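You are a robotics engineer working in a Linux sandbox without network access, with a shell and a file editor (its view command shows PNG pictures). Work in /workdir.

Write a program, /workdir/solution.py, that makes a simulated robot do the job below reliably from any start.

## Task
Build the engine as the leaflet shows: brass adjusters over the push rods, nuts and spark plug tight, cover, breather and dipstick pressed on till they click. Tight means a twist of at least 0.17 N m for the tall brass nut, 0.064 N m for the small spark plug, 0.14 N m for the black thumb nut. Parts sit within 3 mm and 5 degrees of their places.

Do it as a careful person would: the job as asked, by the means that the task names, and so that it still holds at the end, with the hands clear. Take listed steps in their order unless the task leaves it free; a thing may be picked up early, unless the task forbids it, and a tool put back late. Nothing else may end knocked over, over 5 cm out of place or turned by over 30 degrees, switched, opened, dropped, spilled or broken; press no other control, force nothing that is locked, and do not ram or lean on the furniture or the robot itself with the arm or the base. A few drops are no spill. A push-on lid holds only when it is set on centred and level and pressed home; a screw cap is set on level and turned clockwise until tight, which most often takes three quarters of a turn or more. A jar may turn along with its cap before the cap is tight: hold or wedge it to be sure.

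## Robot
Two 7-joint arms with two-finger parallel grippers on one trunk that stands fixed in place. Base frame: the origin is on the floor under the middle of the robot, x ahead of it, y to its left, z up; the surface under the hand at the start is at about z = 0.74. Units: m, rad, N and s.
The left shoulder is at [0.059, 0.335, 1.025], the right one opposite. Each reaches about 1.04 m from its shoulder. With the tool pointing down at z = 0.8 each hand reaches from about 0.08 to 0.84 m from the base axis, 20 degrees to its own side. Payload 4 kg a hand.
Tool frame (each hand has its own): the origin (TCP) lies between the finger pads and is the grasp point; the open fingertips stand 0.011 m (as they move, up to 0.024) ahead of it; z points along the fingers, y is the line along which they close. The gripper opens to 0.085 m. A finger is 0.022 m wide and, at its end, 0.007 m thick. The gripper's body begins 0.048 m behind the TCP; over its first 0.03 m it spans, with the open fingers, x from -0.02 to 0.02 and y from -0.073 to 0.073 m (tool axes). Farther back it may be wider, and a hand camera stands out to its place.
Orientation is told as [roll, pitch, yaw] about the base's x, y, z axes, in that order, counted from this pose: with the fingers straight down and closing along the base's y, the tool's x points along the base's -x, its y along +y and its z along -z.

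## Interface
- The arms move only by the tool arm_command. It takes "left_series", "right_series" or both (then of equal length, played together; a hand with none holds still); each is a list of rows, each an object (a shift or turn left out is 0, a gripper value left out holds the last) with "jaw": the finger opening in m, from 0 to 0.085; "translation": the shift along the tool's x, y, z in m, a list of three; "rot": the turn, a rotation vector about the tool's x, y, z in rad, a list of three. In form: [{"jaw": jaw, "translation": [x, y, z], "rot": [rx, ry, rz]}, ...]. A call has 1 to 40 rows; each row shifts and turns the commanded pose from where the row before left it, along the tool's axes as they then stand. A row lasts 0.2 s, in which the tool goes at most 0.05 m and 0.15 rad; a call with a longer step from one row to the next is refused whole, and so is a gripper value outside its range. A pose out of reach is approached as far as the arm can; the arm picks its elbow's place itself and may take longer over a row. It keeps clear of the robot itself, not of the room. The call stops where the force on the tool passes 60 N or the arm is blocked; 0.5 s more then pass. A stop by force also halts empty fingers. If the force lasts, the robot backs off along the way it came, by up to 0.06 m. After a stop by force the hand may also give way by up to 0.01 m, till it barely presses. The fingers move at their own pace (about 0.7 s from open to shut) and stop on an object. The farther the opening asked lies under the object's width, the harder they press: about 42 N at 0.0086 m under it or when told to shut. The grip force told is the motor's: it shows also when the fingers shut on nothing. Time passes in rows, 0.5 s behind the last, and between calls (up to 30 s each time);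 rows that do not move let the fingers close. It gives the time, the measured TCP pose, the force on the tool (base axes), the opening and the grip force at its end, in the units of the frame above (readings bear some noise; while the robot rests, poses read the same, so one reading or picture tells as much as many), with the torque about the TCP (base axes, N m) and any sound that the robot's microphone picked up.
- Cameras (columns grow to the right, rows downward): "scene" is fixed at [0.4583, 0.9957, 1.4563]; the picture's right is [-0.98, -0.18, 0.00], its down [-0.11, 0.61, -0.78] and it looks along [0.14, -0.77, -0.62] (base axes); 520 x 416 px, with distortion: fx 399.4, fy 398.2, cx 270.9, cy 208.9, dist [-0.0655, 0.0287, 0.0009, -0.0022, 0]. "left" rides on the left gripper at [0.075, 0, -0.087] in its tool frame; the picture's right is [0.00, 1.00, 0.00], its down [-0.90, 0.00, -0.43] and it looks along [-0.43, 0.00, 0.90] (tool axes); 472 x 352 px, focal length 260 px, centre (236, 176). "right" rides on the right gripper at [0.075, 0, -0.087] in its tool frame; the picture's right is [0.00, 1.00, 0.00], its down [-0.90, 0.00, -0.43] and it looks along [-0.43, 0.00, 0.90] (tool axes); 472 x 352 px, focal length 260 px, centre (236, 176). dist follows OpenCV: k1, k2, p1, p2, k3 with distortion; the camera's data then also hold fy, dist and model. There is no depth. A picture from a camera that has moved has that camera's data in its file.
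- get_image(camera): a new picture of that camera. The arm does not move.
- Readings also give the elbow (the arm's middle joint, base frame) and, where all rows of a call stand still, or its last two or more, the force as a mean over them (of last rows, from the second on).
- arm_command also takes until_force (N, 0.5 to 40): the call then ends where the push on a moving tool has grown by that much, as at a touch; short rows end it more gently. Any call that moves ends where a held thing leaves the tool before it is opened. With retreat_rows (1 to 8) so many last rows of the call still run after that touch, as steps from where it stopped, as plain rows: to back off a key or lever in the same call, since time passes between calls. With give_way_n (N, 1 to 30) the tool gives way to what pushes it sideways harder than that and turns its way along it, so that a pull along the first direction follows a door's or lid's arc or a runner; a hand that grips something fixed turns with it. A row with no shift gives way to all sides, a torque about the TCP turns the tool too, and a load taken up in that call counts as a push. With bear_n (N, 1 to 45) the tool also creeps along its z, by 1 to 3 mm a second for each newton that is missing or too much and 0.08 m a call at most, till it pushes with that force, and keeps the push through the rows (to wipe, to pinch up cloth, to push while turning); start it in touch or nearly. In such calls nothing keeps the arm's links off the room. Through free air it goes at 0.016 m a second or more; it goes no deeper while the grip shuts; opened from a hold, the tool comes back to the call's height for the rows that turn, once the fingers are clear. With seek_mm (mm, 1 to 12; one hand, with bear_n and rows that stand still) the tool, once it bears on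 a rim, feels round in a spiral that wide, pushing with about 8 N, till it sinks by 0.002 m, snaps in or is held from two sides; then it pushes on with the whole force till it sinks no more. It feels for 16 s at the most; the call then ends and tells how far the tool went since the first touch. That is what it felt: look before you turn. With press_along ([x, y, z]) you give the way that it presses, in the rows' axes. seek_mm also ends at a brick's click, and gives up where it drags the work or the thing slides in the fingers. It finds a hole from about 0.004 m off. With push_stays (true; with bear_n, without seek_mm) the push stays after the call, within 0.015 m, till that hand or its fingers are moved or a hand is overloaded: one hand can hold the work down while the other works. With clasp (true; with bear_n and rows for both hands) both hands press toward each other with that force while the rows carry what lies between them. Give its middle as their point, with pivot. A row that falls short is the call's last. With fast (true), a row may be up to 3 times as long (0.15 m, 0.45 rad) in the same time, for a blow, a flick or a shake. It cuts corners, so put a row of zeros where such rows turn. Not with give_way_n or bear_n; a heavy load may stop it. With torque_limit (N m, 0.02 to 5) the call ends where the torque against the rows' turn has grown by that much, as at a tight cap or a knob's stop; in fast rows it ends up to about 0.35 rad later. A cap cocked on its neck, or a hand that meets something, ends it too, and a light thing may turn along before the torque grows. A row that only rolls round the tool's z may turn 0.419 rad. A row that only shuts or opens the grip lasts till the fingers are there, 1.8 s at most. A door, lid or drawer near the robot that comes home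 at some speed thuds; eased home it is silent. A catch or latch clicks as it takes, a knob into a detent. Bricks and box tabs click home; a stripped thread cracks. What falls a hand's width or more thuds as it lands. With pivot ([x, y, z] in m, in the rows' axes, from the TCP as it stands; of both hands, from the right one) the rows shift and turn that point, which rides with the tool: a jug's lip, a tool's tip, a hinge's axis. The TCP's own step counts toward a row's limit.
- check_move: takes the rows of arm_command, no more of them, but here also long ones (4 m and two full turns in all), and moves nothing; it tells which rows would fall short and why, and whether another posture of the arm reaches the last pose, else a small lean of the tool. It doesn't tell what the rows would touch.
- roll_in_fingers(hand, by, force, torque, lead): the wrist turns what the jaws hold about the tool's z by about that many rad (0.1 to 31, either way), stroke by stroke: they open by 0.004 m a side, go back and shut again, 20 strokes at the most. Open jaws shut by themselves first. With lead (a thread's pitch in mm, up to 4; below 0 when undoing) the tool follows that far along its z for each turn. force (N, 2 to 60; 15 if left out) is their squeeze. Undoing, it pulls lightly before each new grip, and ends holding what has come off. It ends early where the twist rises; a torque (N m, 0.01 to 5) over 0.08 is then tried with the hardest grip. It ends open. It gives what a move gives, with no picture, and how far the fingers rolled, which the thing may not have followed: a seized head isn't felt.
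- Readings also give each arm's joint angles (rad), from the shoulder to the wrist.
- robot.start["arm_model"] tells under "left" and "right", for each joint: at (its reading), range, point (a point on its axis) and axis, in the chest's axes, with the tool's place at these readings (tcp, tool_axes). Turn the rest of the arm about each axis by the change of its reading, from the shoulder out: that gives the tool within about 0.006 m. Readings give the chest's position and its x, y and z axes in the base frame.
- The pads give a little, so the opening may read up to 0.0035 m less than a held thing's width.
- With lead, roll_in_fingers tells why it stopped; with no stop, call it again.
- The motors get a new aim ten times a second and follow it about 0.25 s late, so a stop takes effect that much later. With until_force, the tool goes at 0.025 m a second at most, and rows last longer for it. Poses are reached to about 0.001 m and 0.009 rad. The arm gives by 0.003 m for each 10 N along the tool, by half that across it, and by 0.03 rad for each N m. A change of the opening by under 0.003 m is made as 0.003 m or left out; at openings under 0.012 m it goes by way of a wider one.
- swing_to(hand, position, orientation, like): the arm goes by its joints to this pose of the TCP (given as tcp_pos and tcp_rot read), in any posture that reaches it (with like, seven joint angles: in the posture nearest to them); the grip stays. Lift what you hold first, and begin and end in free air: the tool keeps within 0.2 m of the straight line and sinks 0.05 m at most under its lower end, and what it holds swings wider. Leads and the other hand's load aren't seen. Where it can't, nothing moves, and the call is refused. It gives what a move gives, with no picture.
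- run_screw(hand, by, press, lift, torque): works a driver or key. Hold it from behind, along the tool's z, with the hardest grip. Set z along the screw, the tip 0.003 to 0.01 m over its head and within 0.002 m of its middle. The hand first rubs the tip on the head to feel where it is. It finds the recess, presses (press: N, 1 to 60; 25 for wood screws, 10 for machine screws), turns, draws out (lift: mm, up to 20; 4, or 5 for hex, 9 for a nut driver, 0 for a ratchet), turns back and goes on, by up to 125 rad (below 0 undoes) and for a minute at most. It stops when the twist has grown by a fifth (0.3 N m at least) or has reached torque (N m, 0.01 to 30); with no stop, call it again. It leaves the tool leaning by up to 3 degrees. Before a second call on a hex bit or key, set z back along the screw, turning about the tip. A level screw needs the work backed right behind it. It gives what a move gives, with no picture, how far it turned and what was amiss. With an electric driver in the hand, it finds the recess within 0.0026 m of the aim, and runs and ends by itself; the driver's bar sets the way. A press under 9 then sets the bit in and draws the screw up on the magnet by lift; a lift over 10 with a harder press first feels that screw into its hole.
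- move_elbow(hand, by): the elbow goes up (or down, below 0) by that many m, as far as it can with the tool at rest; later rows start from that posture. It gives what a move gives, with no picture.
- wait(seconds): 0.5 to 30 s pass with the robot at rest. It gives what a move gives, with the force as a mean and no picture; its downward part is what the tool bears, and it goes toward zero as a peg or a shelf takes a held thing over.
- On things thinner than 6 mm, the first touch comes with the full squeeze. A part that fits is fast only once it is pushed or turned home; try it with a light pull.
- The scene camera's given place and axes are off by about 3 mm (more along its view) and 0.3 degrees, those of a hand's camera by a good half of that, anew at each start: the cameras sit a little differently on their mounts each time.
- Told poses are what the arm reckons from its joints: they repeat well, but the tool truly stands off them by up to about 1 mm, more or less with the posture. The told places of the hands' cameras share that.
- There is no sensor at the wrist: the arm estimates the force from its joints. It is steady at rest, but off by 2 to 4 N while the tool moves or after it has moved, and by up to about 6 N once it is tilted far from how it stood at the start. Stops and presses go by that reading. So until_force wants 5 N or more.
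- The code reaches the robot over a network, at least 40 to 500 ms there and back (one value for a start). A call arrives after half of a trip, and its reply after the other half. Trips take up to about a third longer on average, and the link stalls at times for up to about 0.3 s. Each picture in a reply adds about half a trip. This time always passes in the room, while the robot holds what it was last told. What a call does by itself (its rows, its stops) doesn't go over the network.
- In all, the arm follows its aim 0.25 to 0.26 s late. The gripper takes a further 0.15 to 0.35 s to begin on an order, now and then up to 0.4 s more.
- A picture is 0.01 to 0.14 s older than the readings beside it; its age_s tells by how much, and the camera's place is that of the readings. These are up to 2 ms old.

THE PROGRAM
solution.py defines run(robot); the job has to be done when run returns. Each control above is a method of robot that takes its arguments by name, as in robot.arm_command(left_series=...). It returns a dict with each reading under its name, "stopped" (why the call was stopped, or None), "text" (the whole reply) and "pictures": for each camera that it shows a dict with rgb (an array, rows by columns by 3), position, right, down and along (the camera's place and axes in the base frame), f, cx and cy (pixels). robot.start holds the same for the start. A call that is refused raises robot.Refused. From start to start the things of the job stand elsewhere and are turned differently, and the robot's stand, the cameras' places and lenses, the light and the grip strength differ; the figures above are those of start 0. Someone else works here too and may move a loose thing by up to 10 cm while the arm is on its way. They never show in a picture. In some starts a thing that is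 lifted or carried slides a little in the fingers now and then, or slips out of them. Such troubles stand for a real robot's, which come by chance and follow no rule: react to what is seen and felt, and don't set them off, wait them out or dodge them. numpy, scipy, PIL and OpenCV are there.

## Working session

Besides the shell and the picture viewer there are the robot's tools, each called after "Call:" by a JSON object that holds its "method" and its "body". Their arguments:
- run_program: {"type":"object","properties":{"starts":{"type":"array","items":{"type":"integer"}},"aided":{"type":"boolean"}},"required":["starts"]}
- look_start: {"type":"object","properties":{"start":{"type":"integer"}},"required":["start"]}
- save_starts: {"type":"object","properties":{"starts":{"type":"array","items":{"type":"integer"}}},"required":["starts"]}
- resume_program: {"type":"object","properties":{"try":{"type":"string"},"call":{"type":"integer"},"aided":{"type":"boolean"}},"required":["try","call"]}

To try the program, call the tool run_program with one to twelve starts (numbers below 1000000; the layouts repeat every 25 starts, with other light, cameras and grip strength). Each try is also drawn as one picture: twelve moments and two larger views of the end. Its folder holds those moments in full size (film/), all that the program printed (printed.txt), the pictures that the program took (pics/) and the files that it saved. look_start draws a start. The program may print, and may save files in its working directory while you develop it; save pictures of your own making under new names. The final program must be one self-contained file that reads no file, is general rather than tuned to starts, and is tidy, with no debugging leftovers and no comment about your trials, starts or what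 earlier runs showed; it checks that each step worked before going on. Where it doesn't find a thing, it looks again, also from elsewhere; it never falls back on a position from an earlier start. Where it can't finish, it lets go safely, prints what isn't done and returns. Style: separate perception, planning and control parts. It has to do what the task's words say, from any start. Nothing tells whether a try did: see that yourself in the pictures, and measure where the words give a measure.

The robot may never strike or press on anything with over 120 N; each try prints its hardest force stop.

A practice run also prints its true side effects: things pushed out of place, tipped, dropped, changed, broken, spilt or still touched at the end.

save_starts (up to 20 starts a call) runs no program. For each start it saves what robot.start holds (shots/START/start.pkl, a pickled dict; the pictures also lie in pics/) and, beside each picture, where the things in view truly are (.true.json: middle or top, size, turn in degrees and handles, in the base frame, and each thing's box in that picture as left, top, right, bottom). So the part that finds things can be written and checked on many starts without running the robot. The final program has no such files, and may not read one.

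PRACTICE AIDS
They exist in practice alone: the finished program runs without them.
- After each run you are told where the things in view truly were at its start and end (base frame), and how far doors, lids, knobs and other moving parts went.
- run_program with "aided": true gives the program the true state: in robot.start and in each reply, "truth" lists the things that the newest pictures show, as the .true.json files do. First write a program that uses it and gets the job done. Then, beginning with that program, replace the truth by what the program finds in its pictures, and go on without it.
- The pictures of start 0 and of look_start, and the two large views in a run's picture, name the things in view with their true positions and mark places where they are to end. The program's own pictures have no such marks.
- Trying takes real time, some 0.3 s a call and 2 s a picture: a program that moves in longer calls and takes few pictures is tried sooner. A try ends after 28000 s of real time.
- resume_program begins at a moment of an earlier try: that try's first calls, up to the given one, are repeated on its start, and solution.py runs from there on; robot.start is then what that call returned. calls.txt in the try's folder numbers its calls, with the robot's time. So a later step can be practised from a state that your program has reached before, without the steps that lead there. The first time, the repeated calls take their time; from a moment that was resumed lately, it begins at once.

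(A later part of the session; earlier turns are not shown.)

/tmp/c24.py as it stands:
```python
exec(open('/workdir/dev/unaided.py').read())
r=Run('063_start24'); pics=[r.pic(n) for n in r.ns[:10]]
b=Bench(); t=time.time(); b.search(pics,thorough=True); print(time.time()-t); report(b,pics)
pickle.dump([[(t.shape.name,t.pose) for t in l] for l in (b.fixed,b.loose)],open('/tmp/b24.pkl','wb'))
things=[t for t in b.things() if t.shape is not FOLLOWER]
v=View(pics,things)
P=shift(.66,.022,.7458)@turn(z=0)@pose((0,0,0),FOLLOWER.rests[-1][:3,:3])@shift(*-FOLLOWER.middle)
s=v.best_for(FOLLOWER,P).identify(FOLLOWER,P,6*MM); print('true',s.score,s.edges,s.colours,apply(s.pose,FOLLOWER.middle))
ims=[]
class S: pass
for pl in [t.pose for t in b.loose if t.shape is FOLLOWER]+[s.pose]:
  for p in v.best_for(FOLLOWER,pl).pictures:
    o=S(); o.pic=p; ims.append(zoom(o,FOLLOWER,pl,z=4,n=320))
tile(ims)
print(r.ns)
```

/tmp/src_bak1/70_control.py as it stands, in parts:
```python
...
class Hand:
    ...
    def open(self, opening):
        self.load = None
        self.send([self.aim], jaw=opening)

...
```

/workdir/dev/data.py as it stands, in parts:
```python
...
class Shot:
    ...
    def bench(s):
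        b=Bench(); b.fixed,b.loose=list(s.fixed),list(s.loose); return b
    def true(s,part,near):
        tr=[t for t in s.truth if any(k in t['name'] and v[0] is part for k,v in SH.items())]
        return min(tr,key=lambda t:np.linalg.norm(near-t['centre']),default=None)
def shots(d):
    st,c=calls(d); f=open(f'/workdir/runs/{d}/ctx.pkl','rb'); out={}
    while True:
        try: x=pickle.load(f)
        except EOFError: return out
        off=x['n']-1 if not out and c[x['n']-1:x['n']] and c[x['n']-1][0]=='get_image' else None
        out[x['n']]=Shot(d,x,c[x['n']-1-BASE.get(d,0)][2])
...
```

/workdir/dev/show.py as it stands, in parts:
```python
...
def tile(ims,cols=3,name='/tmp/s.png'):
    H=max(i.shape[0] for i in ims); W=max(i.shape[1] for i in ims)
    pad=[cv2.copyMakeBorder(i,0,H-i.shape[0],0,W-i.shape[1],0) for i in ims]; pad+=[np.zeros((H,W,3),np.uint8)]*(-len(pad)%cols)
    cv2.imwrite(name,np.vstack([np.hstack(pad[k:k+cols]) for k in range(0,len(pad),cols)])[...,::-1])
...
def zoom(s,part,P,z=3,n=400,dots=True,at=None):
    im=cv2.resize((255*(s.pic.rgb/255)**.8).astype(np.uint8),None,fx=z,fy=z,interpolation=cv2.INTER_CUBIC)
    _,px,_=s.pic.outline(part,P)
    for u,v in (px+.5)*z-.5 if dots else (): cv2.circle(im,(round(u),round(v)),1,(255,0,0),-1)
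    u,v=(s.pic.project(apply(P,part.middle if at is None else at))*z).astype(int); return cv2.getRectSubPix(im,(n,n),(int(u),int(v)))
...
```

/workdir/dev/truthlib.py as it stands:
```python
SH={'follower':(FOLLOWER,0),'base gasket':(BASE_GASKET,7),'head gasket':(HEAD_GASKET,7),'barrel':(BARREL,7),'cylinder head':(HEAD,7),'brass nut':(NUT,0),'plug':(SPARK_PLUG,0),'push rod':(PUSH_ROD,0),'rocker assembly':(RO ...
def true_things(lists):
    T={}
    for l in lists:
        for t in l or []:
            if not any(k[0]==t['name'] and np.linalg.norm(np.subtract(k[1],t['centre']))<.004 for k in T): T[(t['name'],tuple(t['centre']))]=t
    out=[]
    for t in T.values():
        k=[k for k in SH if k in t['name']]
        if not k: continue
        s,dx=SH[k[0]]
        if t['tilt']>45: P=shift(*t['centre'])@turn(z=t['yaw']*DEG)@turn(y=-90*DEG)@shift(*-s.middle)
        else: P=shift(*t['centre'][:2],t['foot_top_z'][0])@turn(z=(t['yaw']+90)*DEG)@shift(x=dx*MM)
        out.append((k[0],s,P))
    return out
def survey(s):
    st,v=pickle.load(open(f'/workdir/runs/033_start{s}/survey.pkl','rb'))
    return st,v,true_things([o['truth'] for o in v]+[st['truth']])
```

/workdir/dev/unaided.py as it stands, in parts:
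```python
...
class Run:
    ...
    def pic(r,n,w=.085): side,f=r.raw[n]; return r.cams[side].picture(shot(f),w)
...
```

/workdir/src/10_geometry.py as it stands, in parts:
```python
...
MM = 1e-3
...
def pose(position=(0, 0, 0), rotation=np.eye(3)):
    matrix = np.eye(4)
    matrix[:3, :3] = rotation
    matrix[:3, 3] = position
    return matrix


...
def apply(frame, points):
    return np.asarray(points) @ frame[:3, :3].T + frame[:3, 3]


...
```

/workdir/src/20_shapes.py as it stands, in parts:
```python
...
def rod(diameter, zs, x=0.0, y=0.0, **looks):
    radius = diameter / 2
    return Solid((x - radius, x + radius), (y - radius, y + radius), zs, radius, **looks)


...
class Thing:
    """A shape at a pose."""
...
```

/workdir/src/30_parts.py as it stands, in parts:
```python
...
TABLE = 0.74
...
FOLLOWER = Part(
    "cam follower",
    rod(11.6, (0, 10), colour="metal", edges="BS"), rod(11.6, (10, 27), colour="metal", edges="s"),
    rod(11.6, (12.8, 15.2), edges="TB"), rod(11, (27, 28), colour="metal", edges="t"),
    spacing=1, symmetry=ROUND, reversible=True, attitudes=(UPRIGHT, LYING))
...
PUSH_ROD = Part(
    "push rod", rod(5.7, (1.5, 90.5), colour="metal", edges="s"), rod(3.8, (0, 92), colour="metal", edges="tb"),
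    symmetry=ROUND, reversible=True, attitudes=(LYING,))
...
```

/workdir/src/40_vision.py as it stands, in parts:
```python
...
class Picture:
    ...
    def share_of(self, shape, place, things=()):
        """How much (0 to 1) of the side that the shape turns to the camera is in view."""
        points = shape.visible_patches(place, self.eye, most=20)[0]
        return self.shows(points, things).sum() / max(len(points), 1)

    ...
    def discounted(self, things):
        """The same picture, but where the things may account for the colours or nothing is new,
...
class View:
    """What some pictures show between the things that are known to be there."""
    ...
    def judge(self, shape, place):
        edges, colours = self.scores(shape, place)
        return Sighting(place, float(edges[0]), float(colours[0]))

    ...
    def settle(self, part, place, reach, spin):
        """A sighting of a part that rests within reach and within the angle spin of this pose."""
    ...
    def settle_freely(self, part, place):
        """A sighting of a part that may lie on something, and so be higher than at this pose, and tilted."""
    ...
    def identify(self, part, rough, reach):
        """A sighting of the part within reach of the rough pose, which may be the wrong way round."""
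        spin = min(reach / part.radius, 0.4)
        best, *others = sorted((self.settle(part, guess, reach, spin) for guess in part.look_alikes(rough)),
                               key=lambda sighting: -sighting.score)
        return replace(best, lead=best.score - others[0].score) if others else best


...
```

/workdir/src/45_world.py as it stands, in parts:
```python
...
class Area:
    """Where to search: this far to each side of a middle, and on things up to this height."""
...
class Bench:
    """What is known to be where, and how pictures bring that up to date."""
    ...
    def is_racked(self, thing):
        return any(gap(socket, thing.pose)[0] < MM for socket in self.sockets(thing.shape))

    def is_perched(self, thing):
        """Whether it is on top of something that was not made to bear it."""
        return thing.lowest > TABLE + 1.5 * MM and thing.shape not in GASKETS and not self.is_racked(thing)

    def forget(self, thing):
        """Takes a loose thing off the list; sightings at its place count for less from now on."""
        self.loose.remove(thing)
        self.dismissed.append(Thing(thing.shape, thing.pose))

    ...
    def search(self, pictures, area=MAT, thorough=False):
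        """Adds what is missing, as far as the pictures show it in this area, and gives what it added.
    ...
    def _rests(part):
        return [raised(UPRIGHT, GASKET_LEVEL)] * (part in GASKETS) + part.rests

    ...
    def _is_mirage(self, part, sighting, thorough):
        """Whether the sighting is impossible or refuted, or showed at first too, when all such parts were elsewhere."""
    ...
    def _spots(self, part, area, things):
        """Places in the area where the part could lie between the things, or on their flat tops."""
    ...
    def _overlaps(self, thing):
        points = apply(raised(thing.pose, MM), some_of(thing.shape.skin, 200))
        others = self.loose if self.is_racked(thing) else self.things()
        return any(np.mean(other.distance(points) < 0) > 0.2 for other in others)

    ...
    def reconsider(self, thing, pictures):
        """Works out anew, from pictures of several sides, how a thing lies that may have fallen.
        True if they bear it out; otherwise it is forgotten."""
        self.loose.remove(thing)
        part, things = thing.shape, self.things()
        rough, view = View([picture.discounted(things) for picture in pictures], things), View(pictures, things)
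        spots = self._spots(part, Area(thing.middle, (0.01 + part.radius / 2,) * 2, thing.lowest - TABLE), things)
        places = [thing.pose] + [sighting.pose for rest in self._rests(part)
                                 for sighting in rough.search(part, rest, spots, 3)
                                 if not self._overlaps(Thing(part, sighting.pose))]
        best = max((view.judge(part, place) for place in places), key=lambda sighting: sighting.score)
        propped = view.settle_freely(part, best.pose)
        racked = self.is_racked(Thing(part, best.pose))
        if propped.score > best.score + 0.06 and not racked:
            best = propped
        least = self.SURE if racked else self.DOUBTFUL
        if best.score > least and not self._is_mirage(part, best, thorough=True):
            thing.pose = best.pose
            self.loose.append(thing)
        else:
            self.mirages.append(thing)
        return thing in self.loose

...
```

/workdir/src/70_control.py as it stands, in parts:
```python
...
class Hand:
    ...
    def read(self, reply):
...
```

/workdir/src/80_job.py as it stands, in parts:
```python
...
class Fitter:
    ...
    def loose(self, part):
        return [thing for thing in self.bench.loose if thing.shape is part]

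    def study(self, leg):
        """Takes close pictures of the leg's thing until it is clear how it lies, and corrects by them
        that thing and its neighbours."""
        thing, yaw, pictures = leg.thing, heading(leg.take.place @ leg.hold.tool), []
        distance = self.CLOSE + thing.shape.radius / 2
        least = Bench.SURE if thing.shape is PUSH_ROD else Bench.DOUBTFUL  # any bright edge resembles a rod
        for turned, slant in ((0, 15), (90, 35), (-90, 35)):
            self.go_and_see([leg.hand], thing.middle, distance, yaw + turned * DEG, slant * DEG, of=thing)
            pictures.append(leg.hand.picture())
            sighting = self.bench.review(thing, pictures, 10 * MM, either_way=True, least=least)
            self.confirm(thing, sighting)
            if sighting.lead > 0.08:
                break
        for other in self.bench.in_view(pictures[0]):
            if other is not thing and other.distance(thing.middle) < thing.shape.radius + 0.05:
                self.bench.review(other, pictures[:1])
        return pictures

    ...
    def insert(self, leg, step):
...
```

```bash
cd /workdir && cat src/70_control*; grep -n "FOLLOWER" -A6 src/30_parts.py | head -60
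```

```text
# =============================================================================
# Control: one arm with its gripper and camera.
# =============================================================================

def rows_through(poses):
    """The rows that take the tool from the first of the poses through the others."""
    steps = [inverse(before) @ after for before, after in zip(poses, poses[1:])]
    return [{"translation": step[:3, 3].tolist(), "rot": rotation_vector(step).tolist()} for step in steps]


class Hand:
    """Moves one tool through poses of the base frame and keeps its latest readings."""

    ROWS_PER_CALL = 40
    SQUEEZE = 10 * MM
    TOUCH = 5  # N

    def __init__(self, robot, side, sounds):
        self.robot, self.side, self.sounds = robot, side, sounds
        self.kinematics, self.camera = Kinematics(robot.start, side), Camera()
        self.load, self.jaw = None, FULLY_OPEN
        self.failures = []  # poses at which this hand did not succeed
        self.read(robot.start)

    def call(self, control, **arguments):
        try:
            reply = getattr(self.robot, control)(**arguments)
        except self.robot.Refused as refusal:
            raise Trouble(f"{control} was refused: {refusal}") from refusal
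        self.sounds.append(str(reply.get("heard", "")))
        return reply

    def read(self, reply):
        def reading(name):
            return np.array(reply[f"{self.side}_{name}"], float)
        facing = Rotation.from_euler("xyz", reading("tcp_rot")).as_matrix()
        self.pose = self.aim = pose(reading("tcp_pos"), facing) @ FINGERS_DOWN
        self.opening = float(reading("grip_width"))
        self.joints = reading("joint angles")
        self.stopped = reply.get("stopped") or ""
        if self.load and ("left the tool" in self.stopped or self.opening < self.jaw + MM):
            load, self.load = self.load, None
            raise Trouble(f"the {load.shape.name} slipped out", apply(self.pose, load.middle))

    @property
    def height(self):
        return self.pose[2, 3]

    def shot(self):
        return self.call("get_image", camera=self.side)["pictures"][self.side]

    def picture(self):
        return self.camera.picture(self.shot(), self.opening)

    # --- Moves ---

    def send(self, poses, jaw=None, **options):
        """One call through these poses. True if it ran to its end and the tool followed."""
        rows = rows_through([self.aim, *poses])
        if jaw is not None:
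            rows[0]["jaw"] = self.jaw = float(np.clip(jaw, 0, FULLY_OPEN))
        self.read(self.call("arm_command", **{f"{self.side}_series": rows}, **options))
        distance, angle = gap(poses[-1], self.pose)
        followed = not self.stopped and distance < 3.5 * MM and angle < 0.05
        if followed:  # the arm lands with some scatter, so its readings count only in part
            self.aim = glide(poses[-1], self.pose, distance / 1.5 + 1e-9, math.inf)[0]
        return followed

    def can_follow(self, poses):
        chosen = np.linspace(len(poses) - 1, 0, min(len(poses), self.ROWS_PER_CALL)).round().astype(int)[::-1]
        rows = rows_through([self.aim, *(poses[k] for k in chosen)])
        return "fall short" not in self.call("check_move", **{f"{self.side}_series": rows})["text"]

    def follow(self, poses, jaw=None):
        """Goes through free air along these poses and comes to rest at the last."""
        poses = np.array([*poses, poses[-1]])
        for batch in np.array_split(poses, math.ceil(len(poses) / self.ROWS_PER_CALL)):
            if not self.send(batch, jaw):
                distance, angle = gap(batch[-1], self.pose)
                if self.stopped or distance > 15 * MM or angle > 0.1:
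                    self.failures.append(poses[-1])
                    raise Trouble(f"the {self.side} arm fell short: {self.stopped or 'out of reach'}")
                self.send(glide(self.aim, batch[-1]) + [batch[-1]])
            jaw = None

    def move(self, target):
        self.follow(glide(self.aim, target, 0.015))

    def rise(self, height=APPROACH):
        """Goes straight up, as far as the arm can."""
        top = raised(self.aim, height)
        self.send(glide(self.aim, top, 0.012) + [top])

    def lower(self, target, step=1.25 * MM, force=TOUCH):
        """Goes down to the target, or until it touches something. True if it got there."""
        for _ in range(12):
            poses, before = glide(self.aim, target, step), self.height
            if self.send(poses[:self.ROWS_PER_CALL], until_force=force):
                if len(poses) <= self.ROWS_PER_CALL:
                    return True
            elif self.height > before - MM:  # a stop that a second push gets past was no touch
                break
        return False

    def lift_elbow(self):
        sag = self.kinematics.elbow_sag(self.pose, self.joints)
        if sag > 0.035:
            self.read(self.call("move_elbow", hand=self.side, by=min(sag - 0.005, 0.3)))

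    def swing_home(self):
        """Goes, high over the things, to its parking place and into its usual posture."""
        home = raised(self.kinematics.parking, 0.03)
        if self.height < home[2, 3]:
            self.rise(home[2, 3] - self.height)
        if self.height < home[2, 3] - 0.02:
            self.send(glide(self.aim, straightened(at_height(self.aim, home[2, 3]))))
        if self.height < home[2, 3] - 0.02:
            raise Trouble(f"the {self.side} arm cannot get clear")
        facing = Rotation.from_matrix((home @ FINGERS_DOWN)[:3, :3]).as_euler("xyz")
        self.read(self.call("swing_to", hand=self.side, position=home[:3, 3].tolist(), orientation=facing.tolist(),
                            like=self.kinematics.solve(home)[0][0].tolist()))

    # --- Gripping ---

    def grasp(self, part, hold, tool):
        """Comes down on the part, for which the tool should stand at this pose, grips it and lifts it."""
        self.lower(raised(hold.entry(tool), 8 * MM), step=4 * MM, force=8)
        self.lower(raised(tool, -2.5 * MM * hold.grazing), step=MM if hold.grazing else 2 * MM)
        if self.height > tool[2, 3] + 2.5 * MM:
            raise Trouble(f"the fingers met something at the {part.name}", tool[:3, 3])
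        self.send([raised(self.aim, -0.8 * MM * hold.grazing)], jaw=0 if hold.rough else hold.width - self.SQUEEZE)
        if self.opening < 3 * MM or not hold.rough and abs(self.opening - hold.width) > 2 * MM:
            raise Trouble(f"the fingers did not close on the {part.name} as they should", tool[:3, 3])
        error = inverse(self.pose) @ tool
        slack = shift(error[0, 3], 0, error[2, 3]) @ turn(y=rotation_vector(error)[1])
        held = slack @ inverse(hold.tool)
        self.load = Load(part, held, apply(held, hold.point), -self.pose[2, :3])
        self.rise()
        if self.stopped:
            raise Trouble(f"the {part.name} does not come up", tool[:3, 3])

    def release(self, hold, opening):
        """Opens the fingers and takes them out and straight up."""
        self.load = None
        self.send([self.aim], jaw=opening)
        if hold.reach_in:
            self.lower(hold.entry(self.aim), step=4 * MM)
        self.rise()

    # --- Fitting by feel ---

    def gauge(self, mouth):
        """Sets the load on the rim beside its hole, and gives the mouth's pose at the height felt there."""
        beside = pose([*HoleHunt(mouth).beside, mouth[2, 3]], mouth[:3, :3])
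        self.move(at_height(beside, self.aim[2, 3]))
        self.lower(raised(beside, 5 * MM), step=2.5 * MM)
        touched, rim = not self.lower(raised(beside, -10 * MM)), self.height
        self.move(raised(self.aim, 3 * MM))
        if rim > mouth[2, 3] + 8 * MM:
            raise Trouble(f"something is in the way of the {self.load.shape.name}", mouth[:3, 3])
        return at_height(mouth, rim) if touched else mouth

    def ease_in(self, mouth, depth, push):
        """Takes the load down by depth from the pose where its way in begins, and by up to push
        beyond. Where it comes down on a rim, it feels for the hole. True if it went in."""
        self.move(at_height(mouth, self.aim[2, 3]))
        self.lower(raised(mouth, 2 * MM), step=2.5 * MM)
        for _ in range(3):
            self.lower(raised(mouth, -depth - push))
            if mouth[2, 3] - self.height > min(depth - 2.5 * MM, max(8 * MM, depth - 10 * MM)):
                return True
            if not self._feel_for_hole(mouth):
                break
            mouth = pose([*self.pose[:2, 3], mouth[2, 3]], mouth[:3, :3])
        return False

    def _feel_for_hole(self, centre, taps=30):
        """Taps round the centre until the load sinks. True if it does."""
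        hunt, first = HoleHunt(centre), self.pose[:3, 3]
        self._tap(centre, hunt.beside, first[2])
        rim = max(self.height, first[2])
        hunt.miss(first[:2], rim - first[2])
        for _ in range(taps):
            self._tap(centre, hunt.next_try(), rim)
            if self.height < rim - 3 * MM:
                return True
            hunt.miss(self.pose[:2, 3], rim - self.height)
        return False

    def _tap(self, facing, spot, rim):
        above = pose([*spot, rim + 2.5 * MM], facing[:3, :3])
        lifted_off = at_height(self.aim, above[2, 3])
        self.send(glide(self.aim, lifted_off) + glide(lifted_off, above) + [above])
        self.send(glide(self.aim, at_height(above, rim - 4.5 * MM), MM), until_force=self.TOUCH)

    # --- Fastening ---

    def screw(self, torque):
        """Turns what is between the fingers clockwise until the twist has risen to the torque
        twice running. Gives how far it turned, and whether it did rise so."""
        turned, stalls = 0.0, 0
        for _ in range(6):
            reply = self.call("roll_in_fingers", hand=self.side, by=2 if stalls else 15,
                              lead=THREAD_PITCH / MM, torque=torque)
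            self.read(reply)
            turned += float(reply.get("fingers rolled", 0))
            stalls = stalls + 1 if "rose to the torque" in reply["text"] else 0
            if stalls == 2 or "hold nothing" in reply["text"]:
                break
        return turned, stalls == 2

    def heard_click(self):
        return any(word in sound for sound in self.sounds for word in ("snap", "click"))

    def press(self):
        """Presses ever harder on what is under the fingertips until it clicks, and backs off."""
        for force in (15, 25, 35, 45):
            if not self.heard_click():
                self.send([self.aim] * 5, bear_n=force)
        self.rise(0.08)
116:FOLLOWER = Part(
117-    "cam follower",
118-    rod(11.6, (0, 10), colour="metal", edges="BS"), rod(11.6, (10, 27), colour="metal", edges="s"),
119-    rod(11.6, (12.8, 15.2), edges="TB"), rod(11, (27, 28), colour="metal", edges="t"),
120-    spacing=1, symmetry=ROUND, reversible=True, attitudes=(UPRIGHT, LYING))
121-BASE_GASKET = plate("base gasket", 1.5, "yellow")
122-HEAD_GASKET = plate("head gasket", 1.5, "copper")
```

```bash
cd /workdir && grep -h "reconsider" runs/*/log.txt | cut -c1-220 | tail -60; sed -n 1,200p dev/trace.py
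```

```text
 112   311 reconsider -> True rocker [400.6 60.7 772.3] moved [0.4 0.6 0. ] score 0.67 T[0.4 0.6 0.2] tilt 180/180
 128   395   reconsider -> True rocker [400.7 60.7 772.3] moved [ 0.3 -0.7  0. ] score 0.69 T[0.5 0.5 0.2] tilt 180/180
 204   616   reconsider -> True rocker [400.4 60.6 740.0] moved [ 0.2 -0.9  0. ] score 0.62 T[ 0.2 -0.3  0.2] tilt 0/0
 274   796   reconsider -> True dipstick [551.8 -145.6 749.6] moved [-0.7 -0.1  0. ] score 0.74 
 327   919   reconsider -> True barrel [290.4 -20.5 740.0] moved [ 0.2 -0.3  0. ] score 0.85 T[-0.6  1.1  0. ] tilt 0/0
 380  1061   reconsider -> True rocker cover [241.5 -136.5 785.0] moved [ 0.3 -1.8  0. ] score 0.86 T[-0.5  0.5  0.5] tilt 180/180
 450  1227   reconsider -> True breather [399.8 179.8 740.0] moved [ 0.2 -0.8  0. ] score 0.85 T[-0.2  0.8  0.6] tilt 0/0
  80   200    reconsider -> False cam follower [680.1 -20.1 740.0] moved [0. 0. 0.] score 0.00 T[ 18.1 -23.1   0. ] tilt 0/0
  89   216    reconsider -> False cam follower [660.2 -11.5 740.0] moved [0. 0. 0.] score 0.00 T[ -1.8 -14.5   0. ] tilt 0/0
 100   241    reconsider -> False cam follower [672.6 143.9 745.8] moved [0. 0. 0.] score 0.00 T[ 22.1 148.9  -8.2] tilt 0/90
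 118   288    reconsider -> False cam follower [432.8 179.3 740.0] moved [0. 0. 0.] score 0.00 T[-110.2  221.3  -39. ] tilt 90/0
 164   391    reconsider -> True thumb nut [434.6 -184.7 740.0] moved [-0.7  0.1  0. ] score 0.77 T[0.6 0.3 0. ] tilt 0/0
 164   391    reconsider -> False cam follower [999.9 169.0 745.8] moved [0. 0. 0.] score 0.00 T[331.5 153.6  -8.2] tilt 0/90
 175   418    reconsider -> False cam follower [425.4 536.8 745.8] moved [0. 0. 0.] score 0.00 T[-222.9  536.4   -8.2] tilt 0/90
 175   418    reconsider -> False cam follower [1007.7 186.7 745.8] moved [0. 0. 0.] score 0.00 T[339.5 171.2  -8.2] tilt 0/90
  79   194    reconsider -> False thumb nut [563.9 162.8 750.8] moved [0. 0. 0.] score 0.05 T[128.  354.5   3.8] tilt 0/90
  90   219    reconsider -> True cam follower [424.4 67.3 745.8] moved [-9.6 -2.1 -8.2] score 0.66 T[ 0.6 -0.4 -0.2] tilt 90/90
 143   347    reconsider -> True thumb nut [434.4 -184.6 740.0] moved [-0.9  0.1  0. ] score 0.77 T[0.4 0.4 0. ] tilt 0/0
 200   462    reconsider -> True cam follower [400.4 61.8 749.2] moved [ 5.6 -0.6 -6.6] score 0.68 T[1.  0.  1.4] tilt 90/97
 136   323    reconsider -> True cam follower [549.6 62.9 825.8] moved [-2.8 -1.2 -8.2] score 0.63 T[ 0.6  2.  -0.2] tilt 89/90
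 346   747    reconsider -> False cam follower [658.2 -61.8 740.0] moved [0. 0. 0.] score 0.00 T[ 121.2 -123.8  -72. ] tilt 90/0
 359   777    reconsider -> False cam follower [532.1 191.7 745.8] moved [0. 0. 0.] score 0.13 T[-21.7 112.7 -80.2] tilt 90/90
 370   801    reconsider -> False cam follower [531.1 216.7 745.8] moved [0. 0. 0.] score 0.06 T[ -9.2 121.7 -80.2] tilt 90/90
 382   824    reconsider -> False cam follower [657.3 204.7 740.0] moved [0. 0. 0.] score 0.00 T[117.3 123.7 -72. ] tilt 90/0
 391   839    reconsider -> False cam follower [649.9 112.4 740.0] moved [0. 0. 0.] score 0.00 T[109.9  31.4 -72. ] tilt 90/0
    if all([bench.reconsider(thing, self.look_round(thing, thing.middle, self.CLOSE + thing.shape.radius / 2))
 135   306    reconsider -> True cam follower [475.8 70.8 745.8] moved [-4.   4.7 -8.2] score 0.60 T[ 0.3 -0.  -0.2] tilt 90/90
  78   187    reconsider -> False cam follower [662.7 166.5 740.0] moved [0. 0. 0.] score 0.09 T[137.7  64.5 -72. ] tilt 90/0
  87   202    reconsider -> False cam follower [662.9 165.9 745.8] moved [0. 0. 0.] score 0.04 T[150.8  69.3 -80.2] tilt 90/90
 102   244    reconsider -> False cam follower [682.6 -1.8 745.8] moved [0. 0. 0.] score 0.00 T[146.2 -95.7 -80.2] tilt 90/90
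 118   276    reconsider -> False cam follower [552.4 227.4 745.8] moved [0. 0. 0.] score 0.00 T[ 41.4 125.6 -80.2] tilt 90/90
 134   317    reconsider -> False cam follower [475.8 -34.8 745.8] moved [0. 0. 0.] score 0.18 T[ -58.6 -126.5  -80.2] tilt 90/90
 182   417    reconsider -> False cam follower [293.7 415.0 745.8] moved [0. 0. 0.] score 0.11 T[-224.4  325.2  -80.2] tilt 90/90
 192   443    reconsider -> False cam follower [285.7 394.9 745.8] moved [0. 0. 0.] score 0.11 T[-232.8  305.3  -80.2] tilt 90/90
 192   443    reconsider -> False cam follower [996.7 183.4 745.8] moved [0. 0. 0.] score 0.00 T[465.5  68.9 -80.2] tilt 90/90
  76   163    reconsider -> False cam follower [667.3 269.5 740.0] moved [0. 0. 0.] score 0.06 T[-83.7  55.5   0. ] tilt 0/0
  85   178    reconsider -> False cam follower [668.5 111.6 740.0] moved [0. 0. 0.] score 0.11 T[ -82.5 -102.4    0. ] tilt 0/0
  94   191    reconsider -> False cam follower [639.5 131.1 740.0] moved [0. 0. 0.] score 0.00 T[-111.5  -82.9    0. ] tilt 0/0
 106   211    reconsider -> False cam follower [592.2 331.7 745.8] moved [0. 0. 0.] score 0.00 T[ 78.4 117.  -71.2] tilt 1/90
 115   229    reconsider -> False cam follower [564.5 330.2 745.8] moved [0. 0. 0.] score 0.10 T[ 51.5 120.4 -71.2] tilt 1/90
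 124   245    reconsider -> False cam follower [668.5 267.2 745.8] moved [0. 0. 0.] score 0.00 T[-70.5  60.6  -8.2] tilt 0/90
 136   265    reconsider -> False cam follower [380.3 301.7 740.0] moved [0. 0. 0.] score 0.16 T[-146.7   91.7  -63. ] tilt 1/0
 179   335    reconsider -> False cam follower [499.2 668.7 745.8] moved [0. 0. 0.] score 0.12 T[-16.6 450.4 -71.2] tilt 1/90
 189   358    reconsider -> False cam follower [525.2 658.8 745.8] moved [0. 0. 0.] score 0.08 T[  9.8 441.1 -71.2] tilt 1/90
  78   195    reconsider -> False thumb nut [594.5 164.5 750.8] moved [0. 0. 0.] score 0.03 T[162.7 356.1   3.8] tilt 0/90
  87   208    reconsider -> False cam follower [655.5 112.3 740.0] moved [0. 0. 0.] score 0.00 T[ -6.5 109.3   0. ] tilt 0/0
  96   227    reconsider -> False cam follower [690.9 124.3 745.8] moved [0. 0. 0.] score 0.00 T[ 15.5 117.1  -8.2] tilt 0/90
 109   262    reconsider -> False cam follower [670.1 22.0 745.8] moved [0. 0. 0.] score 0.05 T[10.1  5.2 -8.2] tilt 0/90
 130   329    reconsider -> False cam follower [668.0 -36.4 740.0] moved [0. 0. 0.] score 0.07 T[  6.  -39.4   0. ] tilt 0/0
 173   427    reconsider -> True thumb nut [434.3 -184.6 740.0] moved [-1.1  0.5  0. ] score 0.77 T[0.3 0.4 0. ] tilt 0/0
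 184   449    reconsider -> False cam follower [397.1 519.2 745.8] moved [0. 0. 0.] score 0.00 T[-126.9  455.5  -80.2] tilt 90/90
 193   473    reconsider -> False cam follower [428.0 531.0 745.8] moved [0. 0. 0.] score 0.07 T[-96.9 469.1 -80.2] tilt 90/90
 193   473    reconsider -> False cam follower [1001.5 173.8 745.8] moved [0. 0. 0.] score 0.00 T[333.2 158.3  -8.2] tilt 0/90
 249   591    reconsider -> True cam follower [551.6 67.6 825.8] moved [-1.1 -1.4 -8.2] score 0.64 T[ 0.8  0.5 -0.2] tilt 90/90
 295   699    reconsider -> False cam follower [666.2 113.8 740.0] moved [0. 0. 0.] score 0.01 T[128.2  42.8 -72. ] tilt 90/0
 306   724    reconsider -> False cam follower [675.3 -63.6 740.0] moved [0. 0. 0.] score 0.01 T[ 148.3 -124.6  -63. ] tilt 1/0
 319   757    reconsider -> False cam follower [434.2 184.9 740.0] moved [0. 0. 0.] score 0.22 T[-92.8 123.9 -63. ] tilt 1/0
 333   787    reconsider -> False cam follower [526.6 196.2 740.0] moved [0. 0. 0.] score 0.00 T[-11.4 125.2 -72. ] tilt 90/0
 344   813    reconsider -> False cam follower [663.7 -52.3 740.0] moved [0. 0. 0.] score 0.09 T[ 136.7 -113.3  -63. ] tilt 1/0
 355   835    reconsider -> False cam follower [660.7 113.0 745.8] moved [0. 0. 0.] score 0.00 T[109.4  37.5 -80.2] tilt 90/90


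# ---------------- development trace (not part of the final program) ----------------
import pickle as _pk, time as _tm, functools as _ft, traceback as _tb, os as _os
np.set_printoptions(suppress=True, linewidth=220, precision=1)
_LOG = open(globals().get('LOGFILE', 'log.txt'), 'w'); _S = {'n': 0, 't': 0, 'truth': [], 'depth': 0, 'f': None, 't0': _tm.time()}
exec(open('/workdir/dev/truthlib.py').read())
def _log(*a): print('%4d %5.0f %s' % (_S['n'], _S['t'], ' ' * _S['depth']) + ' '.join(map(str, a)), file=_LOG, flush=True)
def _p(T): return '[%.1f %.1f %.1f]' % tuple(T[:3, 3] * 1e3)
def _d(T): return _p(T) + '(%.1f %.1f %.1f)' % tuple(rotation_vector(T) / DEG)
def _tool(T): return _p(T) + '%d/%d' % (round(heading(T) / DEG), round(-math.degrees(math.atan2(-T[2, 0], -T[2, 2]))))
def _terr(part, P):
    tr = [t for t in _S['truth'] or [] if any(k in t['name'] and v[0] is part for k, v in SH.items())]
    if not tr: return ''
    m = apply(P, part.middle); t = min(tr, key=lambda t: np.linalg.norm(m - t['centre']))
    return 'T%s tilt %.0f/%.0f' % ((m - t['centre']) * 1e3, t['tilt'], math.degrees(math.acos(np.clip(P[2, 2], -1, 1))))
class _Rec:
    def __init__(s, r):
        s.r, s.start, s.Refused = r, r.start, getattr(r, 'Refused', Exception)
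        s.f = open('calls.pkl', 'wb') if not globals().get('REPLAY') else None
        if s.f: _pk.dump(r.start, s.f)
    def __getattr__(s, name):
        def call(**k):
            _S['n'] += 1
            if not globals().get('REPLAY') and (_S['n'] > globals().get('CALLS', 2500) or _tm.time() - _S['t0'] > globals().get('LIMIT', 3300)): raise RuntimeError('dev cap reached')
            try: o = getattr(s.r, name)(**k)
            except s.Refused as e:
                _log('REFUSED', name, e)
                if s.f: _pk.dump((name, k, {'refused': str(e)}), s.f)
                raise
            _S['t'] = o.get('t', _S['t']); _S['truth'] = o.get('truth', [])
            if s.f:
                oo = {**o, 'pictures': {c: {**p, 'rgb': cv2.imencode('.png', np.asarray(p['rgb']))[1]} for c, p in o.get('pictures', {}).items()}}
                _pk.dump((name, k, oo), s.f); s.f.flush()
            extra = [l[:200] for l in o['text'].split('\n') if not l.startswith(('left_', 'right_', 'chest', 't:')) and l.strip() and 'changed by as much' not in l and 'joints allow' not in l]
            for side in ('left', 'right'):
                if o.get(side + '_joint angles', [0, 1])[1] < .08 and side + '_series' in k: extra.append('%s q2 %.2f' % (side, o[side + '_joint angles'][1]))
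            if name == 'move_elbow': extra.append('by %.2f' % k['by'])
            if name != 'get_image' and extra and extra != ['every row is in reach']: _log('  !', name, extra)
            return o
        return call
def _wrap(cls, name, pre=None, post=None, deep=True):
    f = getattr(cls, name) if isinstance(cls, type) else cls[name]
    @_ft.wraps(f)
    def g(*a, **k):
        before = pre(*a, **k) if pre else None
        if isinstance(before, str): _log(name, before)
        _S['depth'] += deep
        try: r = f(*a, **k)
        except Trouble as e:
            if not getattr(e, 'logged', 0): _log('TROUBLE in', name, type(e).__name__, e); e.logged = 1
            raise
        finally: _S['depth'] -= deep
        txt = post(r, before, *a, **k) if post else None
        if txt: _log(name, '->', txt)
        return r
    setattr(cls, name, g) if isinstance(cls, type) else cls.__setitem__(name, g)
_PARTS = {p.name: p for p in Bench.SEARCH_ORDER}
def _save(f):
    if globals().get('REPLAY'): return
    ser = lambda ts: [(t.shape.name, t.pose) for t in ts]
    _pk.dump(dict(n=_S['n'], fixed=ser(f.bench.fixed), loose=ser(f.bench.loose), left=len(f.to_do), start=_S['start'],
                  cams=[h.camera.__dict__ for h in f.hands]), open('state%d.pkl' % (len(STEPS) - len(f.to_do)), 'wb'))
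def _leg(l): return l and '%s %s %s > %s %s c%.1f w%.0f p%.0f,%.0f' % (l.thing.shape.name, l.hand.side, _tool(l.take.place @ l.hold.tool), _tool(l.leave.place @ l.hold.tool), 'final' if l.final else 'aside', l.cost, l.hold.width * 1e3, (l.take.opening - l.hold.width) * 1e3, (l.leave.opening - l.hold.width) * 1e3)
exec(open('/workdir/dev/hooks.py').read())
_run = run
def run(robot):
    t0, c0 = _tm.time(), _tm.process_time()
    if globals().get('RESUME'):
        st = _pk.load(open(RESUME, 'rb')); o = robot.wait(seconds=.5); robot.start = {**st['start'], **o, 'arm_model': st['start']['arm_model']}; _S['n'] = st['n'] + 1
        def acquainted(f):
            f.bench.fixed, f.bench.loose = ([Thing(_PARTS[n], P) for n, P in st[k]] for k in ('fixed', 'loose'))
            f.to_do = f.to_do[len(STEPS) - st['left']:]
            for h, c in zip(f.hands, st['cams']): h.camera.__dict__.update(c)
        Fitter.build = lambda f: (acquainted(f), [(f.fit(f.to_do[0]), f.to_do.pop(0)) for _ in list(f.to_do)])
    _S['start'] = {k: v for k, v in robot.start.items() if k != 'pictures'}
    try: _run(_Rec(robot))
    except Exception:
        _log(_tb.format_exc()); print(_tb.format_exc()[-500:])
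        if globals().get('REPLAY'): raise
    _log('END real %.0f cpu %.0f' % (_tm.time() - t0, _tm.process_time() - c0))
```

```bash
cd /workdir && export OMP_NUM_THREADS=1 && python3 - <<'E'
import sys
sys.path.insert(0,'dev'); from ed import *
sub(45,'''    def forget(self, thing):''','''    def needed_score(self, thing):
        """What bears a thing out from close by. Fixtures bear likenesses of many things,
        and any bright edge resembles a rod."""
        suspect = self.is_racked(thing) or self.is_perched(thing) or thing.shape is PUSH_ROD
        return self.SURE if suspect else self.DOUBTFUL

    def forget(self, thing):''')
sub(45,'''        racked = self.is_racked(Thing(part, best.pose))
        if propped.score > best.score + 0.06 and not racked:
            best = propped
        least = self.SURE if racked else self.DOUBTFUL
        if best.score > least and not self._is_mirage(part, best, thorough=True):
''','''        if propped.score > best.score + 0.06 and not self.is_racked(Thing(part, best.pose)):
            best = propped
        if best.score > self.needed_score(Thing(part, best.pose)) and not self._is_mirage(part, best, thorough=True):
''')
sub(80,'''        distance = self.CLOSE + thing.shape.radius / 2
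        least = Bench.SURE if thing.shape is PUSH_ROD else Bench.DOUBTFUL  # any bright edge resembles a rod
''','''        distance, least = self.CLOSE + thing.shape.radius / 2, self.bench.needed_score(thing)
''')
E
cat dev/data.py | head -60; cat runs/063_start24/printed.txt | head -30; grep -n "get_image" runs/063_start24/calls.txt | head -30
```

```text
"""dataset of the pictures in traced runs, rebuilt with the current src"""
exec(open('/workdir/dev/replay.py').read()); loadsrc(globals()); exec(open('/workdir/dev/truthlib.py').read())
np.set_printoptions(suppress=True,precision=1,linewidth=200)
PARTS={p.name:p for p in Bench.SEARCH_ORDER}
class Shot:
    def __init__(s,d,x,o):
        s.d=d; s.__dict__.update(x); s.o=o; s.truth=o.get('truth') or []
        T=lambda l:[Thing(PARTS[n],P) for n,P in l or []]
        s.fixed,s.loose=T(s.fixed),T(s.loose); s.load=s.load and (Load(PARTS[s.load[0]],*s.load[1:]) if len(s.load)>2 else T([s.load])[0]); s.part=STEPS[s.step].part if s.step is not None else None
    @cached_property
    def pic(s):
        c=Camera(); c.__dict__.update(s.cam); return c.picture(dec(s.o)['pictures'][s.side],s.opening)
    def bench(s):
        b=Bench(); b.fixed,b.loose=list(s.fixed),list(s.loose); return b
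    def true(s,part,near):
        tr=[t for t in s.truth if any(k in t['name'] and v[0] is part for k,v in SH.items())]
        return min(tr,key=lambda t:np.linalg.norm(near-t['centre']),default=None)
def shots(d):
    st,c=calls(d); f=open(f'/workdir/runs/{d}/ctx.pkl','rb'); out={}
    while True:
        try: x=pickle.load(f)
        except EOFError: return out
        off=x['n']-1 if not out and c[x['n']-1:x['n']] and c[x['n']-1][0]=='get_image' else None
        out[x['n']]=Shot(d,x,c[x['n']-1-BASE.get(d,0)][2])
BASE={}
cam follower: the fingers did not close on the cam follower as they should
cam follower: the cam follower is not where it was
cam follower: no cam follower is in sight and within reach
cam follower: the cam follower is not where it was
cam follower: there is no room to grip the cam follower
cam follower: no cam follower is in sight and within reach
cam follower: the cam follower does not come up
Stopped: the cam follower could not be fitted. Not done: cam follower, base gasket, barrel, head gasket, cylinder head, brass nut, brass nut, brass nut, brass nut, spark plug, push rod, push rod, rocker, thumb nut, rocker cover, dipstick, breather.
5:5 16.3 s get_image
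8:8 22.8 s get_image
12:12 30.0 s get_image
15:15 34.5 s get_image
20:20 46.9 s get_image
23:23 53.8 s get_image
26:26 58.2 s get_image
29:29 62.3 s get_image
32:32 66.5 s get_image
35:35 70.9 s get_image
40:40 115.1 s get_image
45:45 129.0 s get_image
48:48 133.8 s get_image
51:51 142.5 s get_image
54:54 146.0 s get_image
62:62 161.9 s get_image
73:73 180.5 s get_image
79:79 198.4 s get_image
82:82 202.8 s get_image
96:96 235.2 s get_image
99:99 239.2 s get_image
108:108 256.5 s get_image
111:111 262.1 s get_image
114:114 267.1 s get_image
117:117 272.0 s get_image
120:120 280.1 s get_image
123:123 286.1 s get_image
126:126 291.2 s get_image
129:129 296.0 s get_image
132:132 305.0 s get_image
```

```bash
cd /workdir && export OMP_NUM_THREADS=1 && cat > /tmp/t_ly.py <<'E'
exec(open('/workdir/dev/unaided.py').read())
for d,ns in (('061_start3',range(125,215)),('062_start20',range(238,260)),('062_start107',range(190,215))):
    S=shots(d)
    for n in ns:
        if n not in S: continue
        s=S[n]
        for t in s.loose:
            if t.shape is FOLLOWER and abs(t.pose[2,2])<.5:
                b=s.bench(); tr=s.true(FOLLOWER,t.middle)
                sh=s.pic.share_of(FOLLOWER,t.pose,b.things(t))
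                if sh<.5 or np.linalg.norm(s.pic.eye-t.middle)>.3: continue
                v=View([s.pic],b.things(t)); a=v.identify(FOLLOWER,t.pose,10*MM); c=v.settle(FOLLOWER,t.pose,3*MM,3*MM/FOLLOWER.radius)
                print(d,n,'dist %.2f'%np.linalg.norm(s.pic.eye-t.middle),'err',None if tr is None else (apply(a.pose,FOLLOWER.middle)-tr['centre'])*1e3,'perched',b.is_perched(t),'id %.2f lead %.2f settle %.2f'%(a.score,a.lead,c.score))
E
(timeout 400 python3 /tmp/c24.py > /tmp/c24.out 2>&1 &) ; timeout 400 python3 /tmp/t_ly.py; sleep 150; cat /tmp/c24.out
```

```text
061_start3 154 dist 0.25 err [-0.9  1.2 -0.2] perched False id 0.54 lead 1.00 settle 0.54
061_start3 165 dist 0.30 err [-1.3  1.2 -0.2] perched False id 0.56 lead 1.00 settle 0.56
061_start3 169 dist 0.28 err [-0.2  0.2 -0.2] perched False id 0.56 lead 1.00 settle 0.56
061_start3 174 dist 0.26 err [-0.4  0.7 -0.2] perched False id 0.56 lead 1.00 settle 0.60
061_start3 182 dist 0.28 err [-0.6  0.7 -0.2] perched False id 0.58 lead 1.00 settle 0.58
061_start3 187 dist 0.27 err [-1.2 -0.2 -0.2] perched False id 0.57 lead 1.00 settle 0.57
061_start3 195 dist 0.25 err [ 0.6  1.6 -0.2] perched False id 0.57 lead 1.00 settle 0.57
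061_start3 198 dist 0.18 err [ 0.4  0.4 -0.2] perched False id 0.67 lead 1.00 settle 0.68
062_start20 252 dist 0.19 err [ 0.9  0.2 -0.2] perched True id 0.64 lead 1.00 settle 0.65
062_start107 192 dist 0.20 err [-220.4  290.6  -80.2] perched False id 0.47 lead 1.00 settle 0.11
```

```bash
cd /workdir && export OMP_NUM_THREADS=1; sleep 20; cat /tmp/c24.out | head -40; cat > /tmp/t_rc.py <<'E'
exec(open('/workdir/dev/unaided.py').read())
for d,n in (('061_start3',135),('062_start20',249),('062_start107',192),('062_start107',182)):
    S=shots(d); ns=[k for k in S if k<=n][-3:]; s=S[ns[-1]]; b=s.bench()
    eye=np.mean([apply(S[k].pic.camera,[0,0,.2]) for k in ns],0)
    t=min((t for t in b.loose if t.shape is FOLLOWER),key=lambda t:np.linalg.norm(t.middle-eye))
    pics=[S[k].pic for k in ns]; ok=b.reconsider(t,pics); tr=s.true(FOLLOWER,t.middle)
    print(d,ns,ok,t.middle*1e3,None if tr is None else (t.middle-tr['centre'])*1e3,'%.2f'%View(pics,b.things(t)).judge(FOLLOWER,t.pose).score)
E
timeout 300 python3 /tmp/t_rc.py
```

```text
154.47329926490784
  crankcase      [565.1  89.8 828.5] up 1.00 yaw 0 0.80 (0.68/0.94)
  leaflet        [934.3 332.8 872.1] up 1.00 yaw -1 0.85 (0.79/0.93)
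  rack           [ 698.9 -219.5  765.5] up 1.00 yaw -0 0.67 (0.49/0.94)
  gasket rest    [699.4 394.8 746. ] up 1.00 yaw 180 0.62 (0.52/0.75)
  base gasket    [699.9 330.9 752.8] up 1.00 yaw 2 0.90 (0.81/1.00)
  head gasket    [699.9 467.6 752.8] up 1.00 yaw -3 0.87 (0.76/0.99)
  barrel         [384.1 252.  768. ] up 1.00 yaw 66 0.85 (0.75/0.95)
  cylinder head  [514.5 512.3 774.5] up 1.00 yaw 80 0.78 (0.61/1.00)
  rocker cover   [ 361.7 -300.9  762.5] up 1.00 yaw 113 0.89 (0.80/0.99)
  spark plug     [ 698.9 -198.5  780. ] up 1.00 yaw -0 0.64 (0.44/0.92)
  push rod       [ 698.9 -240.5  791. ] up 1.00 yaw -0 0.71 (0.50/1.00)
  push rod       [ 698.8 -282.5  791. ] up 1.00 yaw -0 0.71 (0.50/1.00)
  breather       [ 601.1 -190.5  754.6] up 1.00 yaw 0 0.82 (0.68/0.99)
  dipstick       [ 582.5 -122.7  749.6] up 0.00 yaw 106 0.69 (0.58/0.81)
  brass nut      [ 474.6 -231.1  750.9] up 0.00 yaw -61 0.59 (0.37/0.93)
  brass nut      [ 817.8 -239.   750.9] up 0.00 yaw -47 0.66 (0.46/0.94)
  brass nut      [776.6  12.8 750.9] up 0.00 yaw -26 0.60 (0.39/0.92)
  brass nut      [444.9  24.9 750.7] up 0.24 yaw -167 0.58 (0.35/0.96)
  rocker         [ 488.6 -290.9  756.2] up 1.00 yaw -29 0.58 (0.43/0.77)
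  thumb nut      [688.8  90.  747. ] up 1.00 yaw 0 0.76 (0.69/0.83)
  cam follower   [847.4  44.8 754. ] up 1.00 yaw 0 0.59 (0.35/0.99)
  cam follower   [659.4  21.9 745.8] up 0.00 yaw 0 0.51 (0.33/0.79)
  missing []
true 0.5045501093640318 0.3247136227555377 0.7839856261617681 [0.7 0.  0.7]
[7, 11, 16, 19, 27, 31, 34, 38, 42, 45, 53, 59, 63, 67, 71, 80, 93, 101, 104, 120, 124, 134, 137, 141, 144, 148, 151, 154, 158, 161, 164, 168, 171, 174, 178, 181, 184, 190, 193, 196, 201, 204, 207, 213, 216, 220, 223, 228, 233, 236, 239, 242, 245, 251, 254, 257, 261, 264, 267, 270, 273, 277, 280, 283, 286, 289, 292, 296, 299, 302, 307, 310, 314, 317, 320, 323, 329, 332, 336, 339, 344, 349, 352, 355, 358, 361, 367, 370, 373, 376, 379, 382, 386, 389, 392, 395, 398, 401, 404, 410, 414, 417, 420, 423, 426, 432, 435, 438, 441, 444, 448, 451, 454, 457, 460, 465, 470, 473, 476, 479, 482, 487, 491, 494, 497, 500, 503, 506, 509, 512, 516, 519, 522, 525, 528, 533, 536, 539, 543, 546, 549, 554, 557, 560, 563, 569, 573, 576, 579, 582, 585, 590, 593, 596, 602, 607, 610, 613, 616, 619, 623, 626, 629, 632, 635, 640, 643, 646, 649, 652, 655, 661, 664, 667, 670, 673, 676, 679, 682, 685, 688, 694, 698, 701, 704, 707, 710, 715, 718, 721, 724, 728]
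061_start3 [127, 132, 135] True [462.4  77.5 745.8] [-0.6  0.5 -0.2] 0.58
062_start20 [241, 244, 249] False [538.9  70.9 834. ] [1.9 1.9 8. ] 0.00
062_start107 [185, 189, 192] False [292.2 407.3 745.8] [-232.8  305.3  -80.2] 0.04
062_start107 [176, 179, 182] False [300.6 427.2 745.8] [-224.4  325.2  -80.2] 0.06
```

```bash
cd /workdir && export OMP_NUM_THREADS=1; cat > /tmp/t_rc2.py <<'E'
exec(open('/workdir/dev/unaided.py').read())
S=shots('062_start20'); ns=[241,244,249]; s=S[249]; b=s.bench()
t=min((t for t in b.loose if t.shape is FOLLOWER),key=lambda t:np.linalg.norm(t.middle-[.54,.07,.83]))
pics=[S[k].pic for k in ns]; b.loose.remove(t); part=FOLLOWER; things=b.things()
rough,view=View([p.discounted(things) for p in pics],things),View(pics,things)
spots=b._spots(part,Area(t.middle,(0.01+part.radius/2,)*2,t.lowest-TABLE),things); ims=[]
for rest in b._rests(part):
    for x in rough.search(part,rest,spots,3):
        j=view.judge(part,x.pose); print(apply(x.pose,part.middle)*1e3,'%.2f %.2f/%.2f'%(j.score,j.edges,j.colours),b._overlaps(Thing(part,x.pose)),['%.2f'%View([p],things).judge(part,x.pose).score for p in pics], 'free %.2f'%view.settle_freely(part,x.pose).score)
        if j.score>.4: ims+=[zoom(S[k],part,x.pose,z=5,n=320) for k in ns]
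tile(ims[:6])
E
timeout 300 python3 /tmp/t_rc2.py
```

```text
[530.   62.8 834. ] 0.25 0.07/0.97 False ['0.48', '0.05', '0.00'] free 0.49
[540.   74.9 834. ] 0.37 0.14/1.00 False ['0.00', '0.52', '0.39'] free 0.49
[536.3  82.3 834. ] 0.43 0.19/0.97 False ['0.35', '0.65', '0.00'] free 0.40
[523.4  83.5 825.8] 0.35 0.13/0.94 False ['0.38', '0.22', '0.41'] free 0.41
[529.   60.9 825.8] 0.37 0.14/0.98 False ['0.26', '0.55', '0.19'] free 0.36
[527.2  72.3 825.8] 0.19 0.04/0.99 False ['0.24', '0.31', '0.00'] free 0.27
```

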